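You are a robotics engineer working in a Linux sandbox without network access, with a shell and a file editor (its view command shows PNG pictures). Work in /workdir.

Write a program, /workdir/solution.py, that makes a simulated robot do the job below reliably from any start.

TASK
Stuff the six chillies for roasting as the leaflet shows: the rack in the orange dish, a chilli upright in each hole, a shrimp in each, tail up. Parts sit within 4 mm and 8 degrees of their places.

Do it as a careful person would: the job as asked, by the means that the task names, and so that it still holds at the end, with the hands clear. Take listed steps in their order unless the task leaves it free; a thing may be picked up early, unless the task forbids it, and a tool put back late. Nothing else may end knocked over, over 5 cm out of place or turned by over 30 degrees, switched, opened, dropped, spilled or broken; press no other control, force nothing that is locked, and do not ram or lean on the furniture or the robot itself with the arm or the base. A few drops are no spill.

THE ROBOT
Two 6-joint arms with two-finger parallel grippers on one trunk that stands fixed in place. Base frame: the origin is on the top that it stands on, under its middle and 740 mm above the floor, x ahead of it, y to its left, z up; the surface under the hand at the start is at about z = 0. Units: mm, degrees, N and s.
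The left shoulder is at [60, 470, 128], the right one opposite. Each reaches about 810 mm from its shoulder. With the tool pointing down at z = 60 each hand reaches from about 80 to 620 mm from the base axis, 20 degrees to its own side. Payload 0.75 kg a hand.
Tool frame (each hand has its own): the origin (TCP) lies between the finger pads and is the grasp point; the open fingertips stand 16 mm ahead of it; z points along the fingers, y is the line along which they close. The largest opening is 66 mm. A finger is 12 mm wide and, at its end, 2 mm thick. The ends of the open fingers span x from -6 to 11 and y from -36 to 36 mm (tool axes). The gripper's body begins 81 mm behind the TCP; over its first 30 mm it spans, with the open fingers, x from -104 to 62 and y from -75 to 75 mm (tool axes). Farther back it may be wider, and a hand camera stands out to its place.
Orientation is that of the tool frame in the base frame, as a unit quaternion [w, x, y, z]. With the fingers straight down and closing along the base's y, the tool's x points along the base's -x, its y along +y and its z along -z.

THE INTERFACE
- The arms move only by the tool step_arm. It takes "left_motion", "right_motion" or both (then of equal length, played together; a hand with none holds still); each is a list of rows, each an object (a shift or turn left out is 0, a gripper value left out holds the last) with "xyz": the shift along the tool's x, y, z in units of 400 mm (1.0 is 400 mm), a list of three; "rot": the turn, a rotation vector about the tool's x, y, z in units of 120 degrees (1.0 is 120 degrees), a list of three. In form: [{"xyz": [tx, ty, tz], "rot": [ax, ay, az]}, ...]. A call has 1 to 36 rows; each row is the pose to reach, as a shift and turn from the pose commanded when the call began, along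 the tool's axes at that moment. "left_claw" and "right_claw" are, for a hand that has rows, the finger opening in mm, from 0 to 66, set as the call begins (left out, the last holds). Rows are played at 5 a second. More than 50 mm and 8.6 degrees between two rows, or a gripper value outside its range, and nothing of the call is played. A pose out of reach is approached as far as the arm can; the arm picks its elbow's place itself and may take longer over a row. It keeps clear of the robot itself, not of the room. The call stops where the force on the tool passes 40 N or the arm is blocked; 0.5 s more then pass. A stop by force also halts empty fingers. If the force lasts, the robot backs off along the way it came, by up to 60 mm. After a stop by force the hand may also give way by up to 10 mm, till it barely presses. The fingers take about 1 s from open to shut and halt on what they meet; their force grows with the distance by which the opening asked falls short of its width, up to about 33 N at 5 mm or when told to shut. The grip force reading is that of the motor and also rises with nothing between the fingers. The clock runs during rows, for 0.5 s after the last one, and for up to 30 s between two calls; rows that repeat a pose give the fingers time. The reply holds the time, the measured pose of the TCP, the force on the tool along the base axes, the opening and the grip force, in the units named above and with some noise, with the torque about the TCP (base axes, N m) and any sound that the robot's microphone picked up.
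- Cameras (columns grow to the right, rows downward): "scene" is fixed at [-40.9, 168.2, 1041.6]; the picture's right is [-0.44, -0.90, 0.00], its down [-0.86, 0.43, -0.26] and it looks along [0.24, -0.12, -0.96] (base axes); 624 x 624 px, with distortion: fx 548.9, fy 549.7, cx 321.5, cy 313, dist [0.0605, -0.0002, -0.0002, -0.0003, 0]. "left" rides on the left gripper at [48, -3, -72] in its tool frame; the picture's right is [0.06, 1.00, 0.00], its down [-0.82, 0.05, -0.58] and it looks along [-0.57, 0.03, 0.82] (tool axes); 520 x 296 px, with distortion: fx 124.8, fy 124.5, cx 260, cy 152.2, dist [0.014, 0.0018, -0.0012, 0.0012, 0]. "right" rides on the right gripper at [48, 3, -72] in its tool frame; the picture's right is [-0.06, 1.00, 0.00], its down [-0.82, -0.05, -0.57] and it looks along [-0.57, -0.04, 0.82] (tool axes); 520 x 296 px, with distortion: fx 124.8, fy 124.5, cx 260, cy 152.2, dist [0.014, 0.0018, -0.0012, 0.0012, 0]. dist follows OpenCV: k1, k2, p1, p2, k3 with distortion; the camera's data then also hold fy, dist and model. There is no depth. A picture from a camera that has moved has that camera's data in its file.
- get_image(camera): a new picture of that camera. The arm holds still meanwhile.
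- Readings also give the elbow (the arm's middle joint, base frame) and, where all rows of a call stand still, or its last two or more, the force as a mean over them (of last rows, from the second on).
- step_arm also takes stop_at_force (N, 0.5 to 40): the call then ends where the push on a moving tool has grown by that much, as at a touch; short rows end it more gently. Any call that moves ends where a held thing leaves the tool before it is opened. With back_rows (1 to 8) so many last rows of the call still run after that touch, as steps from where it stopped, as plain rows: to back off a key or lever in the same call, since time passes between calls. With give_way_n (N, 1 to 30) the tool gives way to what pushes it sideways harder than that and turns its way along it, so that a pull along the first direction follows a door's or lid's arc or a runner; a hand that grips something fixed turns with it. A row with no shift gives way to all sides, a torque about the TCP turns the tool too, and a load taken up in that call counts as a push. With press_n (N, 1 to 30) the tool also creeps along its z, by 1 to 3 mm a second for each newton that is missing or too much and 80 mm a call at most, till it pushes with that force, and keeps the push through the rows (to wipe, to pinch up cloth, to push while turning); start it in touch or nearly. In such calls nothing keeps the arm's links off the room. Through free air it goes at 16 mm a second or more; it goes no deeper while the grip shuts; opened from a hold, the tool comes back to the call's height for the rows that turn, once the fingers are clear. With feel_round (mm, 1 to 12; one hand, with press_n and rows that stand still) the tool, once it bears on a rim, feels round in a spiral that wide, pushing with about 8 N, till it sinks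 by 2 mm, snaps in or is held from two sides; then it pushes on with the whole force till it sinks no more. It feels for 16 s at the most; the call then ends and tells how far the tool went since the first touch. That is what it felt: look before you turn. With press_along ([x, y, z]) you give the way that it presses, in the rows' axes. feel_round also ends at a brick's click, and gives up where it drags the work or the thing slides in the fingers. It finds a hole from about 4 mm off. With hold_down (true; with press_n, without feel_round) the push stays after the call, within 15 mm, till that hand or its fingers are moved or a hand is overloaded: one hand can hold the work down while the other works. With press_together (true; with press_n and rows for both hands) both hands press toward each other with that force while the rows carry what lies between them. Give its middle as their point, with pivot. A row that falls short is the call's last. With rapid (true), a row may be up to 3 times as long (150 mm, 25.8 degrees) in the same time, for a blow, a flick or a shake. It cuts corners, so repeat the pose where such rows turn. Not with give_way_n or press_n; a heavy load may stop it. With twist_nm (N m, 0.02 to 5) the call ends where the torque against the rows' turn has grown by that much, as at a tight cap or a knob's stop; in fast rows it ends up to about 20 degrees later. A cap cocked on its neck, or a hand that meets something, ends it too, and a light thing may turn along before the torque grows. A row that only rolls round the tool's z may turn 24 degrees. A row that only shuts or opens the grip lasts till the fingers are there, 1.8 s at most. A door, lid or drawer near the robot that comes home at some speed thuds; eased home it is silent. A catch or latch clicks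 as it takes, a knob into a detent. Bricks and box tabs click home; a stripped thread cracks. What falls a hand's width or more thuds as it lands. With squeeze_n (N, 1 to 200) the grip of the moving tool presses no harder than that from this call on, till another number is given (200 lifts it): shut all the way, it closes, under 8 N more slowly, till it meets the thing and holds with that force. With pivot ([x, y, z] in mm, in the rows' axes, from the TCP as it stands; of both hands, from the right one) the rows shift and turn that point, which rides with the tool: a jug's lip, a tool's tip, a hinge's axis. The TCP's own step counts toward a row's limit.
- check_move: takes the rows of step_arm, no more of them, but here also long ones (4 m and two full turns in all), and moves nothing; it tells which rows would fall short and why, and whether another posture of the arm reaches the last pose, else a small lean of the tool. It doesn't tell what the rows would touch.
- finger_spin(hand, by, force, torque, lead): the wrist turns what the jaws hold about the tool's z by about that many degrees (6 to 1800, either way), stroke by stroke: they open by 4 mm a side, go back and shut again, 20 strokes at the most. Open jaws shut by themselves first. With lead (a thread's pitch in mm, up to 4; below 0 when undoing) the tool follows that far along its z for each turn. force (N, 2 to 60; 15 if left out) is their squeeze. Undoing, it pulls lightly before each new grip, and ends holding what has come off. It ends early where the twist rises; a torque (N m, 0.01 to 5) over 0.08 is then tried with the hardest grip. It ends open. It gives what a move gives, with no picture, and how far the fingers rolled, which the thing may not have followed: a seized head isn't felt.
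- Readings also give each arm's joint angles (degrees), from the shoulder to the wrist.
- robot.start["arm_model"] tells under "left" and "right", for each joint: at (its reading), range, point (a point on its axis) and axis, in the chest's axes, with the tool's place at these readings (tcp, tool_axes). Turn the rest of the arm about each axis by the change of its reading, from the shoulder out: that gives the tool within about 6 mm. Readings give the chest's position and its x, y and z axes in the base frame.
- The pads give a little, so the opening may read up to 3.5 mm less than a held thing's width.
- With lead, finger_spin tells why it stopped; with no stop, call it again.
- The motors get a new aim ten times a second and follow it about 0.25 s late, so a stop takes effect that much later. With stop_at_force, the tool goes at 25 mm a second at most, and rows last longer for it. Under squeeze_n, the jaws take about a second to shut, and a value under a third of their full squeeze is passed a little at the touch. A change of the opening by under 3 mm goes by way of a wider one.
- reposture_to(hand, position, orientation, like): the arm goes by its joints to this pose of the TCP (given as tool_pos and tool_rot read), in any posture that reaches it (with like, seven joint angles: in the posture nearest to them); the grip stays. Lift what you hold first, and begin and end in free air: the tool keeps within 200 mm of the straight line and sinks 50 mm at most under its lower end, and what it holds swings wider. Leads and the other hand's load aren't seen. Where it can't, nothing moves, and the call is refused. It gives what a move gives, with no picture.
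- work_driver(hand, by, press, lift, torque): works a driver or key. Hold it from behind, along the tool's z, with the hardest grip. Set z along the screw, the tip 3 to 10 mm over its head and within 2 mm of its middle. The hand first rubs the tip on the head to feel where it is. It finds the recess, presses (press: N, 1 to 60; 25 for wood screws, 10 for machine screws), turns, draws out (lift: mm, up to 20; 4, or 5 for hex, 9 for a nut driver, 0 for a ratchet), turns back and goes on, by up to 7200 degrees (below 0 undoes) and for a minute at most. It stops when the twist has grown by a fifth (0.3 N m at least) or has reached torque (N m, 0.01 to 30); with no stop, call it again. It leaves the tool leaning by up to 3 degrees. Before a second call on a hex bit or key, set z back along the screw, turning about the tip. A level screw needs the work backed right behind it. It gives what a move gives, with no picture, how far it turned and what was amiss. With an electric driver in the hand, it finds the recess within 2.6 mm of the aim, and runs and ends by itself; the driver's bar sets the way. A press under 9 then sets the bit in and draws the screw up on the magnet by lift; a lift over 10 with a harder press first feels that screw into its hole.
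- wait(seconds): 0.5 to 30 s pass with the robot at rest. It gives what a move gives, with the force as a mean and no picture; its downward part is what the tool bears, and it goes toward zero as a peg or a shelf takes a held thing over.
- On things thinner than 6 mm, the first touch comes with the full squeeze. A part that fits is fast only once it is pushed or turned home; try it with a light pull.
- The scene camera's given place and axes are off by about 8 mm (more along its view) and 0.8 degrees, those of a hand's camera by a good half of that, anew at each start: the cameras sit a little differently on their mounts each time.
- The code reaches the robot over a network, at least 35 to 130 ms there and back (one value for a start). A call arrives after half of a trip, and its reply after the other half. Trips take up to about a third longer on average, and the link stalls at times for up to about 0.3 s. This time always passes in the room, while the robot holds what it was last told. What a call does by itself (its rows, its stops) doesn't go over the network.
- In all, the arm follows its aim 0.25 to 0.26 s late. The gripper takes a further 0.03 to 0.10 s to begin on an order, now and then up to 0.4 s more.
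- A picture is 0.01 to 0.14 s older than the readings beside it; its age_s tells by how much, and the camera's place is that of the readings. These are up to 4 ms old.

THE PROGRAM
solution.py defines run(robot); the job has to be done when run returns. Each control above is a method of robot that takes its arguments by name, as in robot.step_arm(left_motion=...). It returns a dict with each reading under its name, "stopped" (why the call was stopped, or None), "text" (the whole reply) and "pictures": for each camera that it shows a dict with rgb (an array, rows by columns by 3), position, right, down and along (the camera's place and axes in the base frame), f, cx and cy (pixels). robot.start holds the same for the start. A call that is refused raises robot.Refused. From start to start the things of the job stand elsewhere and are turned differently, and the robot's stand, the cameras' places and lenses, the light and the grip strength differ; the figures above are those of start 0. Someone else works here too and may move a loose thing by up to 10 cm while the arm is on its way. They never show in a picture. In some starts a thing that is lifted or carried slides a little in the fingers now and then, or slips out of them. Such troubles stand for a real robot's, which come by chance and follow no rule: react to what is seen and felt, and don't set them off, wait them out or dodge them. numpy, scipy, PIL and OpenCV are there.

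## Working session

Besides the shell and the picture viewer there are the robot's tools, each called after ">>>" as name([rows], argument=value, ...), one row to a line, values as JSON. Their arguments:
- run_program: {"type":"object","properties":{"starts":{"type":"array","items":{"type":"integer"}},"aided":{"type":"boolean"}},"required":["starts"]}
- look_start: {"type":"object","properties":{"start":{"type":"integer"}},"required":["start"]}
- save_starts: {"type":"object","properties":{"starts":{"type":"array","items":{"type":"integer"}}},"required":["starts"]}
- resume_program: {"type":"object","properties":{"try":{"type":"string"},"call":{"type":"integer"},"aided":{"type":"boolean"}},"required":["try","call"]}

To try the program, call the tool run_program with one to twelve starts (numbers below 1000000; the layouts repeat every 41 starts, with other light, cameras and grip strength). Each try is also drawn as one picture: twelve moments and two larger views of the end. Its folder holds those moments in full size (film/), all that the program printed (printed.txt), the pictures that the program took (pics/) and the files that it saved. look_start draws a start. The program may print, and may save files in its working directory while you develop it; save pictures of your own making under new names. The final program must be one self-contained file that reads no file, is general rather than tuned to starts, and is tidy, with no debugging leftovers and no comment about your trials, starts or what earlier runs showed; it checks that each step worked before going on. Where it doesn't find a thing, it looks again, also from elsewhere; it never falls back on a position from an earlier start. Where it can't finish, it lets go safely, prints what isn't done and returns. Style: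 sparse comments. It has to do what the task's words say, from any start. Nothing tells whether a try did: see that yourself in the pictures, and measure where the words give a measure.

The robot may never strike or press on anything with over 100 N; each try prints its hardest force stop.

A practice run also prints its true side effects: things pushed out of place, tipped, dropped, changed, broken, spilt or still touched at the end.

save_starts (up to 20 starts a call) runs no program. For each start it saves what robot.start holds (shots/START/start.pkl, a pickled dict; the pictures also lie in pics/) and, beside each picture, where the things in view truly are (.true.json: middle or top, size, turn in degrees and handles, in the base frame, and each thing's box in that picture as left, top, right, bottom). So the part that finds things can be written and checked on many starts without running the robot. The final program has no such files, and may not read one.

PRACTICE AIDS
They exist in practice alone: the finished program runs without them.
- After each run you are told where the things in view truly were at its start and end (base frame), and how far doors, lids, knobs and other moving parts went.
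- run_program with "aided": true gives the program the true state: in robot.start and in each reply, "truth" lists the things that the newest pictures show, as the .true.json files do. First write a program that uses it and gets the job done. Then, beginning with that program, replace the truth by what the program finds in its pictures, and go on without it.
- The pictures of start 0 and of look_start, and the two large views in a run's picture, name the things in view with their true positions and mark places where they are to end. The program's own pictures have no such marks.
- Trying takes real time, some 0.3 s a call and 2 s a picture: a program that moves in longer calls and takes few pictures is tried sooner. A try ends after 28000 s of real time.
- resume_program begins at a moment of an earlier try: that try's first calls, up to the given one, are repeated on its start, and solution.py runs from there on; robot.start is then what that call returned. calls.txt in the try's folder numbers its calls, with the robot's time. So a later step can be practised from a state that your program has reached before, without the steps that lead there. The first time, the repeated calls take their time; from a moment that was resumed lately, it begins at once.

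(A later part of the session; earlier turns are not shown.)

View /workdir/v/a.png

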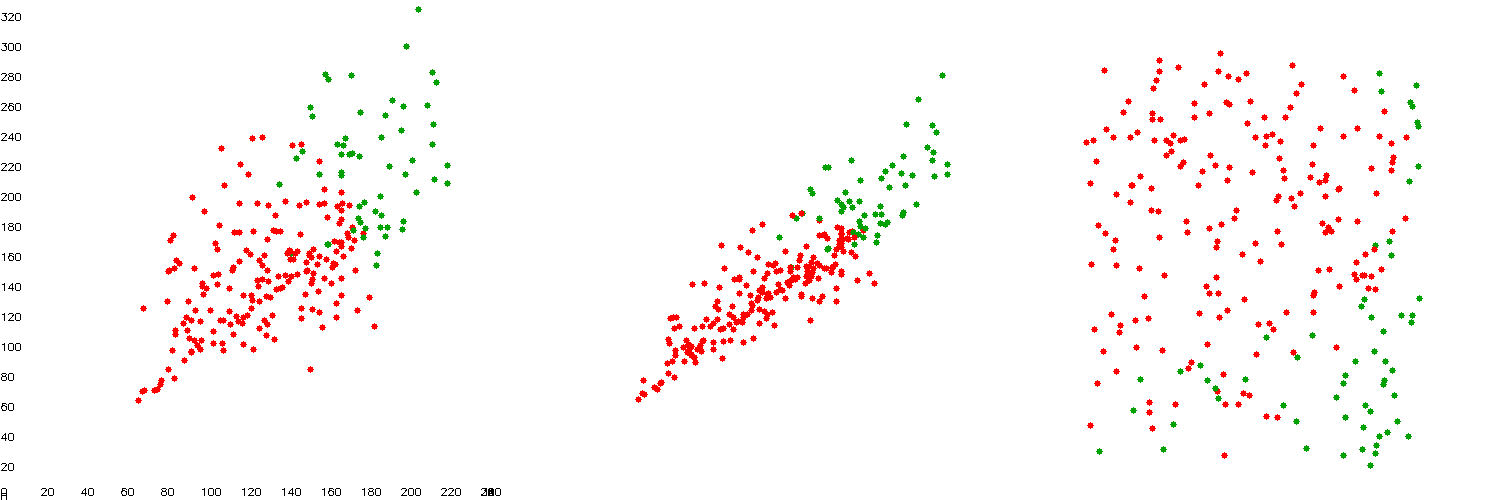

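```bash
cd /workdir; wc -l src/*.py; cat dev/build.sh; cat src/kin.py src/arm.py src/room.py
```

```text
  183 src/arm.py
  267 src/bench.py
  100 src/food.py
  425 src/job.py
  147 src/kin.py
  100 src/plan.py
   78 src/room.py
  123 src/shapes.py
  227 src/vision.py
  232 src/world.py
 1882 total
#!/bin/bash
cd /workdir; (cd src; cat kin.py arm.py room.py vision.py shapes.py world.py food.py plan.py bench.py job.py) > solution.py; [ $# -gt 0 ] && cat "$@" >> solution.py; python3 -m py_compile solution.py
from collections import namedtuple
from functools import cached_property, partial
from itertools import chain, product

import cv2
import numpy as np
from scipy import ndimage
from scipy.spatial.distance import cdist
from scipy.spatial.transform import Rotation

UP = np.array([0.0, 0.0, 1.0])


# ---------------------------------------------------------------- geometry

def unit(v):
    v = np.asarray(v, float)
    return v / np.linalg.norm(v, axis=-1, keepdims=True)


def rot(vec_deg):
    return cv2.Rodrigues(np.radians(np.asarray(vec_deg, float)))[0]


def rotvec(R):
    return Rotation.from_matrix(R).as_rotvec(degrees=True)


def pose(R=None, p=(0, 0, 0)):
    T = np.eye(4)
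    if R is not None:
        T[:3, :3] = R
    T[:3, 3] = p
    return T


def inv(T):
    return pose(T[:3, :3].T, -T[:3, :3].T @ T[:3, 3])


def apply(T, pts):
    return np.asarray(pts, float) @ T[:3, :3].T + T[:3, 3]


def shifted(T, d):
    return pose(T[:3, :3], T[:3, 3] + d)


def heading(deg):
    return np.array([np.cos(np.radians(deg)), np.sin(np.radians(deg)), 0.0])


def bearing(v):
    return float(np.degrees(np.arctan2(v[1], v[0])))


def wrap(deg, period=360.0):
    return (deg + period / 2) % period - period / 2


def angle(a, b):
    return float(np.degrees(np.arccos(np.clip(unit(a) @ unit(b), -1, 1))))


def flat_pose(x, y, yaw, z=0.0):
    return pose(rot([0, 0, yaw]), [x, y, z])


def tool_axes(head, lean):
    """Fingers down, the tool's x along `head`, the fingers swung toward it by `lean`."""
    return rot([0, 0, head]) @ rot([0, -lean, 0]) @ np.diag([1.0, -1.0, -1.0])


def blend(A, B, s):
    turn = rotvec(A[:3, :3].T @ B[:3, :3])
    return pose(A[:3, :3] @ rot(turn * s), A[:3, 3] + (B[:3, 3] - A[:3, 3]) * s)


def gap(A, B):
    return np.linalg.norm(A[:3, 3] - B[:3, 3]), np.linalg.norm(rotvec(A[:3, :3].T @ B[:3, :3]))


# -------------------------------------------------------------- kinematics

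UPPER, FORE, HAND, KINK = 305.9, 300.0, 199.7, 11.31
LIMITS = np.array([[-175, 175], [-104, 70], [2, 178], [-175, 175], [-105, 126], [-175, 175]], float)
FLANGE = np.array([[0, 0, 1], [0, 1, 0], [-1, 0, 0]], float)


class Chain:
    def __init__(self, side):
        s = 1.0 if side == "left" else -1.0
        self.shoulder = np.array([60.0, 470.0 * s, 128.0])
        self.signs = np.array([-s, 1, 1, -s, 1, -s])

    def frames(self, q):
        a = np.asarray(q, float) * self.signs
        R1 = rot([0, 0, a[0]])
        elbow = self.shoulder + R1 @ rot([0, a[1] + KINK, 0]) @ [0, 0, UPPER]
        R3 = R1 @ rot([0, a[1] + a[2] - 90, 0])
        wrist = elbow + R3[:, 0] * FORE
        R6 = R3 @ rot([a[3], 0, 0]) @ rot([0, a[4], 0]) @ rot([a[5], 0, 0])
        return elbow, wrist, pose(R6 @ FLANGE, wrist + R6[:, 0] * HAND)

    def forward(self, q):
        return self.frames(q)[2]

    def axes(self, q):
        """Each joint's axis and a point on it."""
        a = np.asarray(q, float) * self.signs
        elbow, wrist, T = self.frames(q)
        R1 = rot([0, 0, a[0]])
        R4 = R1 @ rot([0, a[1] + a[2] - 90, 0]) @ rot([a[3], 0, 0])
        ways = np.array([UP, R1[:, 1], R1[:, 1], R4[:, 0], R4[:, 1], T[:3, 2]]) * self.signs[:, None]
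        return ways, np.array([self.shoulder, self.shoulder, elbow, wrist, wrist, wrist])

    def weight(self, q, load=0.0):
        """The torque on each joint, in N m, of the arm's own weight and of a load in kg."""
        ways, points = self.axes(q)
        elbow, wrist, T = self.frames(q)
        places = np.array([(self.shoulder + elbow) / 2, (elbow + wrist) / 2, wrist, apply(T, [-10, 0, -115]), apply(T, [4, 0, 15])])
        carried = np.array([0.8, 0.35, 0.45, 0.75, load]) * (np.arange(6)[:, None] <= [1, 2, 2, 5, 5])
        lever = np.einsum("jm,jmk->jk", carried, places[None] - points[:, None])
        return (lever[:, 0] * ways[:, 1] - lever[:, 1] * ways[:, 0]) * 0.0098

    def nearest(self, T, q):
        """The joint angles near q that give this pose."""
        q = np.array(q, float)
        for _ in range(3):
            ways, points = self.axes(q)
            now = self.forward(q)
            J = np.vstack([np.radians(np.cross(ways, now[:3, 3] - points)).T, 3 * ways.T])
            miss = np.r_[T[:3, 3] - now[:3, 3], 3 * rotvec(T[:3, :3] @ now[:3, :3].T)]
            q += np.linalg.solve(J.T @ J + 0.01 * np.eye(6), J.T @ miss)
        return q

    def solve(self, T):
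        w = T[:3, 3] - T[:3, 2] * HAND - self.shoulder
        d = np.linalg.norm(w)
        if not 120 < d < UPPER + FORE - 8:
            return None
        bend = np.degrees(np.arccos((d * d - UPPER ** 2 - FORE ** 2) / (2 * UPPER * FORE)))
        inner = np.degrees(np.arccos((d * d + UPPER ** 2 - FORE ** 2) / (2 * d * UPPER)))
        a = [bearing(w), np.degrees(np.arccos(w[2] / d)) - inner - KINK, bend + KINK]
        M = (rot([0, 0, a[0]]) @ rot([0, a[1] + a[2] - 90, 0])).T @ T[:3, :3] @ FLANGE.T
        wrist = np.degrees([np.arctan2(M[1, 0], -M[2, 0]), np.arccos(np.clip(M[0, 0], -1, 1)), np.arctan2(M[0, 1], M[0, 2])])
        return np.r_[a, wrist] * self.signs if wrist[1] > 8 else None


# -------------------------------------------------------------------- arms

ROW_MM, ROW_DEG = 42.0, 7.5


class Lag:
    """How far each joint rests from its command: sag and friction, learnt on the way."""

    def __init__(self):
        self.gain = np.array([[0, 0, 0.15, 0], [0, -0.13, 0.25, 0.08], [0, -0.13, 0.22, 0.07],
                              [0, -0.7, 0.15, 0], [0, -0.5, 0.18, 0], [0, 0, 0.22, 0]], float)
        spread = np.array([[0.2, 0, 0.08, 0], [0.3, 0.05, 0.15, 0.03], [0.3, 0.05, 0.15, 0.03],
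                           [0.3, 0.4, 0.08, 0], [0.3, 0.4, 0.08, 0], [0.3, 0, 0.1, 0]])
        self.cov = np.array([np.diag(s ** 2) for s in spread])

    @staticmethod
    def terms(load, way):
        return np.stack([np.ones(6), load, way, way * np.abs(load)], 1)

    def predict(self, load, way):
        return (self.terms(load, way) * self.gain).sum(1)

    def learn(self, load, way, seen, moved):
        f = self.terms(load, way)
        self.cov[:, 0, 0] += 0.04 ** 2
        stuck = (seen - self.predict(load, way)) * way > 0
        for j in np.flatnonzero(moved | stuck):
            k = self.cov[j] @ f[j] / (f[j] @ self.cov[j] @ f[j] + 0.15 ** 2)
            self.gain[j] += k * np.clip(seen[j] - f[j] @ self.gain[j], -0.8, 0.8)
            self.cov[j] -= np.outer(k, f[j] @ self.cov[j])


MOUNTS = {"left": pose(rot([-28.08, -26.41, 83.61]), [47.5, -2.85, -71.05]),
          "right": pose(rot([-26.85, -28.52, 90.22]), [47.45, 2.75, -71.75])}

# What the readings don't know: joint zeros, the foot's place and tilt, flex, the camera's seat.
ZEROS, FOOT, TILT, FLEX, SEAT = slice(0, 6), slice(6, 9), slice(9, 11), slice(11, 15), slice(15, 21)
ERROR_SPREAD = np.array([1.5, 1, 1, 4, 1.5, 3.5, 3, 3, 1.2, 0.4, 0.4, 0.04, 0.06, 0.35, 0.35, 0.3, 0.3, 0.3, 3, 3, 6])


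def twist(x):
    return pose(rot(x[:3]), x[3:6])


def turn_columns(C, ways, points):
    """The camera's motion, in its own axes, per degree of turn about these lines."""
    return np.vstack([(ways @ C[:3, :3]).T, np.radians(np.cross(ways, C[:3, 3] - points) @ C[:3, :3]).T])


def shift_columns(C):
    return np.vstack([np.zeros((3, 3)), C[:3, :3].T])


class Arm:
    """Joint angles are the motors' readings; poses are true ones, as far as `error` is known."""

    def __init__(self, robot, side):
        self.robot, self.side, self.chain = robot, side, Chain(side)
        self.error = np.zeros(21)
        self.lag = Lag()
        self.held, self.load = None, 0.0
        self.take(robot.start)
        self.forget_command()

    def take(self, reply):
        side = self.side
        self.reply = reply
        read = pose(Rotation.from_quat(np.roll(reply[side + "_tool_rot"], -1)).as_matrix(), reply[side + "_tool_pos"])
        self.q = self.chain.nearest(read, np.delete(reply[side + "_joint angles"], 2))
        self.opening = reply[side + "_opening"]

    def forget_command(self):
        self.way = np.zeros(6)
        self.command = self.chain.forward(self.q + self.lag.predict(self.chain.weight(self.q, self.load), self.way))

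    def foot(self, error):
        R, ground = rot(np.r_[error[TILT], 0]), self.chain.shoulder * [1, 1, 0]
        return pose(R, ground + error[FOOT] - R @ ground)

    def bent(self, q, error):
        return q + error[ZEROS] + np.r_[0, error[FLEX], 0] * self.chain.weight(q)

    def tool(self, q, error=None):
        error = self.error if error is None else error
        return self.foot(error) @ self.chain.forward(self.bent(q, error))

    @property
    def T(self):
        return self.tool(self.q)

    @property
    def mount(self):
        return MOUNTS[self.side] @ twist(self.error[SEAT])

    def camera(self, q, error):
        """The camera's pose, and how it moves with each entry of `error`."""
        C = self.tool(q, error) @ MOUNTS[self.side] @ twist(error[SEAT])
        F = self.foot(error)
        ways, points = self.chain.axes(self.bent(q, error))
        joints = turn_columns(C, ways @ F[:3, :3].T, apply(F, points))
        tilt = turn_columns(C, np.eye(3)[:2], self.chain.shoulder * [1, 1, 0])
        return C, np.hstack([joints, shift_columns(C), tilt, (joints * self.chain.weight(q))[:, 1:5], np.eye(6)])

    def solve(self, T, margin=6.0):
        """Readings that give this pose, with the wrist bent the usual way; None if there are none."""
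        q = self.chain.solve(inv(self.foot(self.error)) @ T)
        if q is None:
            return None
        q = 2 * q - self.bent(q, self.error)
        return q if np.all(q > LIMITS[:, 0] + margin) and np.all(q < LIMITS[:, 1] - margin) else None

    def play(self, poses, **options):
        rows = []
        for P in poses:
            D = inv(self.command) @ P
            rows.append({"xyz": (D[:3, 3] / 400).tolist(), "rot": (rotvec(D[:3, :3]) / 120).tolist()})
        self.take(self.robot.step_arm(**{self.side + "_motion": rows}, **options))
        self.command = poses[-1]
        if self.reply["stopped"]:
            self.forget_command()
        return not self.reply["stopped"]

    def follow(self, path, free=True, rest=1, **options):
        """Go through these joint angles, leading each joint by its lag. False if the arm was stopped."""
        begin, last, way = self.q, self.q, self.way
        before, poses = self.chain.nearest(self.command, self.q), []
        for q in path:
            going = np.abs(q - last) > 0.06
            way, last = np.where(going, np.sign(q - last), way), np.where(going, q, last)
            aim = q + self.lag.predict(self.chain.weight(q, self.load), way)
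            if len(path) == 1 and np.abs(q - begin).max() < 2:
                onward = np.where(way == self.way, before + 1.2 * (q - begin), aim)
                aim = np.where(going, onward, before)
            poses += self.rows_between(before, aim, poses[-1] if poses else self.command)
            before = aim
        poses += poses[-1:] * rest
        for i in range(0, len(poses), 36):
            if not self.play(poses[i:i + 36], **options):
                return False
        self.way = way
        if free:
            self.lag.learn(self.chain.weight(self.q, self.load), way, before - self.q, (self.q - begin) * way > 0.1)
        return True

    def rows_between(self, a, b, start):
        n = max(1, int(np.ceil(np.abs(b - a).max() / 9)))
        while True:
            poses = [self.chain.forward(a + (b - a) * (i + 1) / n) for i in range(n)]
            worst = np.max([np.divide(gap(A, B), (ROW_MM, ROW_DEG)) for A, B in zip([start] + poses, poses)])
            if worst <= 1:
                return poses
            n = max(n + 1, int(n * worst))

    def line(self, T, step=15.0, start=None):
        """Joint angles along a straight line to T; None if a part of it is out of reach."""
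        start = self.T if start is None else start
        mm, deg = gap(start, T)
        n = int(max(1, np.ceil(mm / step), np.ceil(deg / 6)))
        path = [self.solve(blend(start, T, (i + 1) / n), 1.0) for i in range(n)]
        return None if any(q is None for q in path) else path

    def settle(self, T, within=1.5, point=(0, 0, 0), tries=3):
        """Close in on a pose, judged at a point of the tool. The outer joints, which stick least, make up small misses."""
        def miss():
            now = self.T
            return np.r_[apply(T, point) - apply(now, point), rotvec(T[:3, :3] @ now[:3, :3].T)]

        for _ in range(tries):
            mm, deg = np.linalg.norm(miss().reshape(2, 3), axis=1)
            if mm < within and deg < 1.5:
                break
            ways, points = self.chain.axes(self.q)
            J = np.vstack([np.radians(np.cross(ways, apply(self.T, point) - points)).T, ways.T])
            J = J * ([1, 1, 1, 1, 1, 1] if mm > 4 or deg > 1.5 else [0, 0, 1, 1, 1, 1])
            if not self.follow([self.q + np.linalg.solve(J.T @ J + 0.05 * np.eye(6), J.T @ miss())]):
                return False
        return True

    def grip(self, opening, squeeze=200, rows=4):
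        self.play([self.command] * rows, squeeze_n=squeeze, **{self.side + "_claw": opening})
        return self.opening


# --------------------------------------------------------------- clearance

def finger_points(opening):
    back = np.array([0, 6, 12, 19, 26, 34, 42, 52, 62, 74, 86, 97.0])
    lo, hi = -0.7 - 0.37 * back, 9.5 + 0.2 * back
    inner, outer = 0.1 * back, 1.5 + 0.41 * back
    ring = [np.c_[lo + (hi - lo) * u, opening / 2 + y, 16 - back] for u in (0, 0.5, 1) for y in (inner, outer)]
    one = np.vstack(ring)
    return np.vstack([one, one * [1, -1, 1]])


HAND_BALLS = np.array(
    [[x, y, -97, 17] for x in (-20, 12) for y in (-50, -25, 0, 25, 50)]
    + [[x, y, z, 15] for x, z in ((-92, -108), (-72, -100), (-80, -122), (-48, -112)) for y in (-10, 10)]
    + [[48, 0, -72, 17], [40, 0, -92, 15], [0, 0, -130, 38], [0, 0, -165, 35], [0, 0, -200, 42]], float)


FINGERS = len(finger_points(0))


def hand_balls(opening):
    return np.vstack([np.c_[finger_points(opening), np.zeros(FINGERS)], HAND_BALLS])


def arm_balls(arm, q, balls):
    elbow, wrist, T = arm.chain.frames(q + arm.error[ZEROS])
    F = arm.foot(arm.error)
    T = F @ T
    fore = wrist + (elbow - wrist) * np.linspace(0.15, 1, 6)[:, None]
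    return np.vstack([np.c_[apply(T, balls[:, :3]), balls[:, 3]], np.c_[fore, np.full(6, 42.0)]])


def shaded(eye, pts, balls, both_ways=False):
    """Which points have one of these balls between them and the eye."""
    rays, spots = unit(pts - eye), balls[:, :3] - eye
    along = rays @ spots.T
    hit = (spots * spots).sum(1) - along ** 2 < np.maximum(balls[:, 3], 0) ** 2
    return (hit & (both_ways | (along < np.linalg.norm(pts - eye, axis=1)[:, None]))).any(axis=1)


def placed(T, balls, margin=0.0):
    return np.c_[apply(T, balls[:, :3]), balls[:, 3] + margin]


class Room:
    """Boxes and balls that stand in the way of a hand or of a line of sight."""

    def __init__(self):
        self.boxes, self.balls = [], np.zeros((0, 4))

    def box(self, T, low, high):
        low, high = np.asarray(low, float), np.asarray(high, float)
        self.boxes.append((inv(T), (low + high) / 2, (high - low) / 2))

    def add(self, balls):
        self.balls = np.vstack([self.balls, balls])

    def gaps(self, balls):
        pts = balls[:, :3]
        d = pts[:, 2].copy()
        for Ti, middle, half in self.boxes:
            e = np.abs(apply(Ti, pts) - middle) - half
            d = np.minimum(d, np.linalg.norm(np.maximum(e, 0), axis=1) + np.minimum(e.max(axis=1), 0))
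        if len(self.balls):
            d = np.minimum(d, (cdist(pts, self.balls[:, :3]) - self.balls[:, 3]).min(axis=1))
        return d - balls[:, 3]

    def hides(self, eye, pts):
        hidden = shaded(eye, pts, self.balls + [0, 0, 0, 2])
        for Ti, middle, half in self.boxes:
            start = apply(Ti, eye) - middle
            ray = apply(Ti, pts) - middle - start + 1e-9
            a, b = (-half - start) / ray, (half - start) / ray
            enter, leave = np.minimum(a, b).max(axis=1), np.maximum(a, b).min(axis=1)
            hidden |= (enter < leave) & (enter > 0) & (enter < 1)
        return hidden
```

```bash
cd /workdir; cat src/food.py src/plan.py src/bench.py
```

```text
# ------------------------------------------------------------------- parts

FLOOR = 4.0

# A way to grip: where on the part, how far in from the fingertips, the openings, the squeeze, and how high it is let go.
Hold = namedtuple("Hold", "frame depth opening release squeeze drop")


class Rack:
    name, colour, bar, width, mass = "rack", None, 0.6, (22, 36), 0.35
    top = Hold(pose(None, [0, 0, DECK]), 12, 48, 42, 200, 0)
    balls = np.array([[x, y, z, 4] for x in np.linspace(-90, 90, 7) for y in (-55, 0, 55) for z in (4, 38)], float)

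    @staticmethod
    def outline(eye):
        return EDGES["rack"], np.zeros(len(EDGES["rack"]), bool)


class Food:
    mass = 0.02

    def __init__(self):
        self.balls, self.outline, self.board = self.shape.balls, self.shape.outline, self.name + " board"

    def seat(self, hole):
        """Its place in the rack's frame, with its x pointing outward."""
        x, y, _ = HOLES[hole]
        return flat_pose(x, y, 90 * np.sign(y), self.level)

    def lying(self, x, y, yaw, rest, ground):
        turn, height = self.rests[rest]
        R = rot([0, 0, yaw]) @ rot(turn)
        return pose(R, [x, y, ground + height] - R @ self.middle)

    def centre(self, T):
        return apply(T, self.middle)

    def guesses(self, view, ground, cell=2.0):
        """Where such things seem to lie, as (score, x, y, yaw, rest), best first."""
        found, (x, y) = [], stencil_grid(56, cell)
        low, high = view.C[:2, 3] - 300, view.C[:2, 3] + 300
        for rest in range(len(self.rests)):
            T = self.lying(0, 0, 0, rest, 0)
            centres = apply(T, self.shape.centres)
            out = np.hypot(x[..., None] - centres[:, 0], y[..., None] - centres[:, 1]) - self.shape.radii
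            stencils = self.stencils(out.min(axis=2) < 0, np.abs(out.min(axis=2) - 6) < 4, out.argmin(axis=2))
            edges = self.outline(apply(inv(T), 400 * UP))[0] @ T[:3, :3].T + [T[:3, 3], [0, 0, 0]]
            hits = view.scan(stencils, edges, ground + self.rests[rest][1], cell, range(0, 360, 10), low, high, 30)
            found += [(*hit, rest) for hit in hits if hit[0] > 0.3]
        return sorted(found, reverse=True)[:12]


class Chilli(Food):
    """Its frame has the tip for its origin and z toward the mouth."""
    name, shape, colour, bar, width = "chilli", chilli_shape(), "yellow", 0.62, (27, 38)
    middle, rests, level, turns = (0, 0, 44), [([0, 81, 0], 14.3)], 0.0, (0, 180)
    side, leans = Hold(pose(None, [0, 0, 60]), 7, 52, 43, 15, 3), (20, 25, 30, 35, 40, 45)
    top = Hold(pose(None, [0, 0, 62]), 5, 46, 43, 12, 1.5)

    @staticmethod
    def stencils(inside, outside, ring):
        return {"yellow": balanced(inside, outside)}


class Shrimp(Food):
    """Its frame has the head's end for its origin, z along the straight part and x toward the tail."""
    name, shape, colour, bar, width = "shrimp", shrimp_shape(), None, 0.8, (10, 21)
    middle, rests, level, turns = (18, 0, 32), [([-92, 0, 0], 8.3), ([92, 0, 0], 8.3)], 33.5, (0,)
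    side, leans = Hold(pose(rot([0, 6, 0]), [0, 0, 37]), 3, 36, 28, 12, 9), (25, 30, 35, 40, 45)
    top = Hold(pose(None, [5, 0, 50]), 6, 32, 30, 15, 3)

    @staticmethod
    def stencils(inside, outside, ring):
        body, tail = inside & (ring <= 25), inside & (ring > 25)
        return {"flesh": balanced(body, outside, 0.65), "red": balanced(tail, body, 0.35)}


RACK, CHILLI, SHRIMP = Rack(), Chilli(), Shrimp()


class Part:
    """Its pose is kept against what carries it: a board, the rack, a hand or the top itself."""

    def __init__(self, kind, carrier, T):
        self.kind, self.hole = kind, None
        self.put(T, carrier)

    def put(self, T, carrier=None):
        self.carrier = carrier or self.carrier
        self.local = inv(self.carrier()) @ T

    @property
    def T(self):
        return self.carrier() @ self.local

    @property
    def centre(self):
        return self.kind.centre(self.T)


# ---------------------------------------------------------------- planning

def pad(depth):
    """The middle of the finger pads, this far from their tips, in the tool's frame."""
    return np.array([4.4 - 0.085 * depth, 0, 16 - depth])


def tool_at(axes, point, depth):
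    return pose(axes, point - axes @ pad(depth))


def side_grips(food, T, leans):
    """Poses of the tool, in a lying part's frame, with the fingers leaning toward its lower end."""
    H = T @ food.side.frame
    return {(way, lean): inv(T) @ tool_at(tool_axes(bearing(-way * H[:3, 2]), way * lean), H[:3, 3], food.side.depth)
            for way in (1, -1) for lean in leans}


def top_grips(kind, leans, heads=(0, 180)):
    """Poses of the tool, in a standing part's frame."""
    return {(head, lean): tool_at(tool_axes(head, lean), kind.top.frame[:3, 3], kind.top.depth) for head in heads for lean in leans}


def backed(T, mm):
    return shifted(T, -mm * T[:3, 2])


def clearance(arm, room, q, balls):
    return room.gaps(arm_balls(arm, q, balls)).min()


def strain(q):
    """Zero in easy postures, growing toward a straight wrist, a straight elbow and the joints' ends."""
    near = [35 - q[4], q[4] - 108, 45 - q[2], abs(q[3]) - 120, abs(q[5]) - 150]
    return float((np.maximum(near, 0) ** 2).sum() / 60)


def ease(arm, room, poses, opening, jump=50):
    """How well the arm takes the worst of these poses: zero at best, minus infinity where it can't."""
    worst, balls, last = 0.0, hand_balls(opening), None
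    for T in poses:
        q = arm.solve(T)
        if q is None or (last is not None and np.abs(q - last).max() > jump):
            return -np.inf
        gaps = room.gaps(arm_balls(arm, q, balls))
        fingers, body = gaps[:FINGERS].min(), gaps[FINGERS:].min()
        if fingers < 1 or body < 4:
            return -np.inf
        worst, last = min(worst, 2 * min(fingers - 5, 0) + min(body - 15, 0) - strain(q)), q
    return worst


def route_is_clear(arm, room, route, balls):
    """Away from its ends a route needs more room than the ends themselves have."""
    ends = [(arm.chain.forward(q)[:3, 3], clearance(arm, room, q, balls) - 2) for q in (route[0], route[-1])]
    for a, b in zip(route, route[1:]):
        n = int(np.ceil(np.abs(b - a) @ [9, 9, 8, 4, 4, 2] / 25))
        for i in range(n):
            q = a + (b - a) * (i + 0.5) / n
            here = arm.chain.forward(q)[:3, 3]
            if clearance(arm, room, q, balls) < min(20, *(free + 0.2 * np.linalg.norm(here - end) for end, free in ends)):
                return False
    return True


def find_route(arm, room, goal, balls):
    """Joint angles to pass on the way to `goal`; None if no way is clear."""
    def lifted(q, by):
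        higher = arm.solve(shifted(arm.tool(q), by * UP), 2.0)
        return q if higher is None else higher

    start = arm.q
    routes = [[start, goal]]
    for by in (30, 70, 120):
        a, b = lifted(start, by), lifted(goal, by)
        routes += [[start, lifted((start + goal) / 2, by), goal], [start, a, b, goal], [start, a, lifted((a + b) / 2, by), b, goal]]
    rng = np.random.default_rng(0)
    for _ in range(60):
        a, b = lifted(start, rng.uniform(0, 90)), lifted(goal, rng.uniform(0, 90))
        via = (a + b) / 2 + rng.normal([0, -15, 0, 0, 10, 0], [15, 12, 15, 20, 15, 20])
        routes.append([start, a, np.clip(via, [-170, -95, 25, -170, 20, -170], [170, 60, 150, 170, 120, 170]), b, goal])
    return next((route[1:] for route in routes if route_is_clear(arm, room, route, balls)), None)


def gaze(arm, room, balls, target, distance, head, toward=0.0, slant=0.0):
    """Joint angles that put `target` in the clear part of the picture, as near to the wish as the arm allows."""
    away = unit((target - arm.chain.shoulder) * [1, 1, 0])
    wish = np.tan(np.radians(slant)) * heading(toward) - UP
    options = [(2 * abs(out) + 2 * abs(1 - scale) + abs(turn) / 60, out, scale, turn)
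               for out in (0, 0.2, -0.2, 0.4, -0.4, 0.7, 1.0) for scale in (1, 0.85, 1.15, 0.7, 1.4) for turn in (0, 30, -30, 60, -60, 180)]
    for _, out, scale, turn in sorted(options):
        z = unit(wish + out * away)
        y = unit(np.cross(z, heading(head + turn)))
        R = np.c_[np.cross(y, z), y, z]
        q = arm.solve(pose(R, target - scale * distance * z - R @ [56, 0, -72]), 8.0)
        if q is not None and strain(q) < 3 and clearance(arm, room, q, balls) > 25:
            return q
    return None


# ------------------------------------------------------------------- bench

# Views for the left arm, mirrored for the right: target, distance, the tool's heading, and the way and angle of the slant.
TOUR = [((260, 290), 370, 180, 0, 0), ((230, 30), 320, 180, -90, 12), ((400, 20), 290, 180, 0, 20), ((280, 130), 330, -90, -90, 15),
        ((280, 300), 290, 90, 0, 20), ((290, 40), 250, 135, -60, 30), ((270, 290), 270, -135, -90, 25), ((300, 0), 230, -120, -30, 25)]
FLATS = ("shrimp board", "dish", "rack", "chilli board")
OPEN, LEAFLET_BAR = 66, 0.55


class Setback(Exception):
    """A step went wrong; it may be tried again."""


class Bench:
    """What is known of the things on the top, and the ways to move among them and look at them."""

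    def __init__(self, robot):
        self.robot = robot
        self.arms = [Arm(robot, "right"), Arm(robot, "left")]
        self.world = World(self.arms)
        self.parts, self.parked, self.doubted = [], set(), set()
        self.leaflet, self.leaflet_score = flat_pose(460, 0, -90), LEAFLET_BAR
        self.charted = False

    def carrier(self, name):
        return partial(self.world.spot, name) if name else pose

    def lying(self, food):
        return [part for part in self.parts if part.kind is food and part.hole is None and all(part is not arm.held for arm in self.arms)]

    def standing(self, food, hole):
        return next((part for part in self.parts if part.kind is food and part.hole == hole), None)

    def count(self, food):
        return sum(part.kind is food for part in self.parts)

    def nearer_arm(self, point):
        return min(self.arms, key=lambda arm: np.linalg.norm(arm.chain.shoulder - point))

    def room(self, mover, skip=()):
        room = Room()
        room.box(pose(), [-55, -55, 0], [55, 55, 1100])
        room.box(self.leaflet @ pose(rot([-20, 0, 0])), [-350, -8, -50], [350, 200, 290])
        for arm in self.arms:
            room.box(pose(None, arm.chain.shoulder * [1, 1, 0]), [-105, -105, 0], [105, 105, 75])
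            if arm is not mover and arm not in skip:
                room.add(arm_balls(arm, arm.q, np.vstack([HAND_BALLS, [[0, 0, -35, 55]]])))
        frames = [(name, self.world.spot(name)) for name in self.world.known if name not in skip]
        for part in self.parts:
            if part.kind is RACK and part not in skip:
                frames.append(("rack", part.T))
            elif part not in skip:
                room.add(placed(part.T, part.kind.balls))
        for name, T in frames:
            for low, high in BOXES[name]:
                room.box(T, low, high)
        return room

    def free_space(self, arm, skip=()):
        """The room to keep clear of; while things are unaccounted for, it takes in all that may stand on the top."""
        room = self.room(arm, (arm.held, *skip))
        if not self.charted:
            room.box(pose(), [100, -600, 0], [520, 600, 110 if any(part.hole is not None for part in self.parts) else 80])
        return room

    @staticmethod
    def balls(arm):
        hand = hand_balls(arm.opening)
        return hand if arm.held is None else np.vstack([hand, placed(arm.held.local, arm.held.kind.balls)])

    # Moving

    def check(self, arm, went):
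        part = arm.held
        if part is not None and not part.kind.width[0] < arm.opening < part.kind.width[1]:
            self.parts.remove(part)
            arm.held, arm.load = None, 0.0
            raise Setback(f"the {part.kind.name} left the fingers")
        if not went:
            raise Setback(f"the {arm.side} arm was stopped: {arm.reply['stopped']}")

    def travel(self, arm, q):
        route = None if q is None else find_route(arm, self.free_space(arm), q, self.balls(arm))
        if route is None:
            raise Setback(f"the {arm.side} arm has no clear way")
        self.parked.discard(arm)
        self.check(arm, arm.follow(route, rest=2))

    def reach(self, arm, T, step=12.0, within=None, point=(0, 0, 0), **options):
        path = arm.line(T, step)
        if path is None:
            raise Setback(f"the {arm.side} arm doesn't reach")
        self.check(arm, arm.follow(path, **options))
        if within:
            self.check(arm, arm.settle(T, within, point))
        return apply(arm.T, point) - apply(T, point)

    def park(self, arm):
        if arm not in self.parked:
            self.travel(arm, arm.solve(pose(tool_axes(180, 0), [300, arm.chain.shoulder[1], 220])))
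            self.parked.add(arm)

    def make_way(self, arm):
        for other in self.arms:
            if other is not arm:
                self.park(other)

    def open_wide(self, arm):
        if arm.held is None and arm.opening < OPEN - 3:
            arm.grip(OPEN, rows=2)

    # Looking

    def look(self, arm):
        view = View(arm, self.robot.get_image(camera=arm.side)["pictures"][arm.side])
        if not self.charted and arm.opening > OPEN - 3:
            self.world.seat_camera(view)
        view.shown, missed = self.world.absorb(view, lambda name: self.room(arm, [name]))
        self.doubted = (self.doubted | missed) - view.shown
        return view

    def glance(self, arm, target, distance, head, toward=0.0, slant=0.0):
        self.make_way(arm)
        self.open_wide(arm)
        q = gaze(arm, self.free_space(arm), self.balls(arm), np.asarray(target, float), distance, head, toward, slant)
        if q is None:
            return None
        self.travel(arm, q)
        return self.look(arm)

    def tour(self, arm, shift=0.0):
        side = np.sign(arm.chain.shoulder[1])
        for (x, y), distance, head, toward, slant in TOUR:
            view = self.glance(arm, (x - shift / 2, side * (y + shift), 0), distance, side * head, side * toward, slant)
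            if view is not None:
                yield view

    def admit(self, view, name):
        """Look for a flat thing in a picture. Of its two like ways round, it gets the one nearer to what it had."""
        before = self.world.x[SPOTS[name]][2]
        guesses = [guess[1:] for guess in flat_guesses(view, name, self.world.height[name])[:3] if guess[0] > 0.36]
        if name == "rack" and self.world.height[name] and "dish" in self.world.known:
            guesses.append(self.world.x[SPOTS["dish"]])
        guesses = [(x, y, before + wrap(yaw - before, 180)) for x, y, yaw in guesses]
        found = self.world.admit(view, name, guesses, lambda name: self.room(view.arm, [name]))
        if found:
            self.doubted.discard(name)
        return found

    def survey(self):
        """Find the flat things, and from them how each arm differs from its readings."""
        world = self.world
        for arm in self.arms:
            before = world.x.copy(), world.P.copy(), set(world.known)
            for shift in (0, 50, -50):
                agreed = 0
                for view in self.tour(arm, shift):
                    agreed += len(view.shown) >= min(2, len(world.known)) > 0
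                    for name in FLATS:
                        if name not in world.known and (world.known or name == FLATS[0] or shift):
                            self.admit(view, name)
                    if "rack" in world.known:
                        for score, *place in leaflet_guesses(view, world.x[SPOTS["rack"]][0] + 50):
                            if score > self.leaflet_score:
                                self.leaflet, self.leaflet_score = flat_pose(*place), score
                if agreed >= 5:
                    break
                world.keep(before[0].copy(), before[1].copy())
                world.known = set(before[2])
            else:
                raise Setback(f"the {arm.side} hand's pictures don't agree with each other")
        self.doubted.clear()
        self.locate(*(name for name in FLATS if name not in world.known))
        if self.leaflet_score == LEAFLET_BAR:
            self.leaflet[0, 3] = 15 + max(apply(world.spot(name), EDGES[name][:, 0])[:, 0].max() for name in FLATS)
        self.charted = True

    def locate(self, *names):
        """Find these flat things anew: first near where they were, then anywhere."""
        world, charted = self.world, self.charted
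        missing = [name for name in FLATS if name in names]
        world.known -= set(missing)
        self.charted = False
        holders = [arm for arm in self.arms if arm.held is not None]
        try:
            while missing:
                last = world.spot(missing[0])[:3, 3]
                arms = holders or sorted(self.arms, key=lambda arm: arm is not self.nearer_arm(last))
                near = (self.glance(arms[0], last, 300, head) for head in (180, 130, -130) if last.any())
                for view in chain(filter(None, near), *(self.tour(arm, shift) for shift in (0, 60) for arm in arms)):
                    missing = [name for name in missing if not self.admit(view, name)]
                    if not missing:
                        return
                raise Setback("not found: " + ", ".join(missing))
        finally:
            self.charted = charted

    def confirm(self, arm, *names):
        """Make sure that these flat things stand where they were thought."""
        unsure = [name for name in names if name in self.doubted or name not in self.world.known]
        if unsure and all(name in self.world.known for name in unsure):
            view = self.glance(arm, self.world.spot(unsure[0])[:3, 3], 240, 180)
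            unsure = [name for name in unsure if view is None or name not in view.shown]
        if unsure:
            self.locate(*(["dish", "rack"] if self.world.height["rack"] and {"dish", "rack"} & set(unsure) else []), *unsure)

    def ground(self, x, y):
        """What a thing at this spot lies on, and how high that is."""
        for name, height in (("rack", DECK), ("dish", FLOOR), ("chilli board", BOARD), ("shrimp board", BOARD)):
            T = self.world.spot(name)
            if name in self.world.known and np.all(np.abs(apply(inv(T), [x, y, 0])[:2]) < BOXES[name][0][1][:2]):
                return name, T[2, 3] + height
        return None, 0.0

    def measure(self, kind, guess, pivot, spread, views, skip):
        hides = self.room(views[0].arm, skip).hides
        return fit(kind.outline, guess, pivot, spread, [(view, hides) for view in views], kind.colour)

    def measure_lying(self, food, T, view, skip, wide=1.0):
        return self.measure(food, T, pose(None, food.centre(T)), [1, 1, 5 * wide, 3.5 * wide, 3.5 * wide, 0.7], [view], skip)

    def in_full_view(self, view, food, T, skip, within):
        eye, pts = view.C[:3, 3], apply(T, food.shape.centres)
        distance = np.linalg.norm(eye - food.centre(T))
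        seen = view.clear(view.pixels(pts), 6) & ~self.room(view.arm, skip).hides(eye, pts)
        return seen.mean() > 0.8 and distance < within and eye[2] - food.centre(T)[2] > 0.6 * distance

    def review(self, view, food, wanted=None):
        """Bring the list of lying parts up to date with a picture."""
        for part in self.lying(food):
            if part is wanted or self.in_full_view(view, food, part.T, [part], 240):
                found = self.measure_lying(food, part.T, view, [part])
                if found.quality > food.bar and found.count > 20:
                    part.put(found.T)
                else:
                    self.parts.remove(part)
        for level in (0.7 * BOARD, FLOOR + DECK):
            for _, x, y, yaw, rest in food.guesses(view, level) if self.count(food) < 6 else []:
                name, ground = self.ground(x, y)
                T = food.lying(x, y, yaw, rest, ground)
                if abs(ground - level) < 10 and self.count(food) < 6 and self.is_new(food, T) and self.in_full_view(view, food, T, [], 330):
                    tries = [self.measure_lying(food, food.lying(x, y, yaw + turn, rest, ground), view, [], 1.6) for turn in food.turns]
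                    found = max(tries, key=lambda found: found.quality)
                    if found.quality > food.bar and self.is_new(food, found.T):
                        self.parts.append(Part(food, self.carrier(name), found.T))

    def is_new(self, food, T):
        room = Room()
        for part in self.parts:
            room.add(placed(part.T, part.kind.balls))
        return np.median(room.gaps(placed(T, food.balls * [1, 1, 1, 0]))) > 2

    def search(self, food):
        """Look till all six are accounted for: on their board, round the dish, and then everywhere."""
        board, dish = self.world.spot(food.board), self.world.spot("dish")
        spots = [apply(board, [x, y, 0]) for x, y in ((0, 0), (60, 50), (-60, -50), (-60, 50), (60, -50))]
        spots += [(board[:3, 3] + dish[:3, 3]) / 2] + [apply(dish, [x, y, 0]) for x, y in ((0, 0), (0, 110), (0, -110), (140, 0), (-140, 0))]
        spots += sorted((np.array([x, y, 0.0]) for x in (150, 290, 430) for y in range(-560, 561, 160)),
                        key=lambda spot: np.linalg.norm(spot - board[:3, 3]))
        for k, spot in enumerate(spots):
            if self.count(food) == 6:
                return
            view = self.glance(self.nearer_arm(spot + 0.3 * board[:3, 3]), spot, 210, 180 + 40 * (k % 3 - 1))
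            if view is not None:
                self.review(view, food)
```

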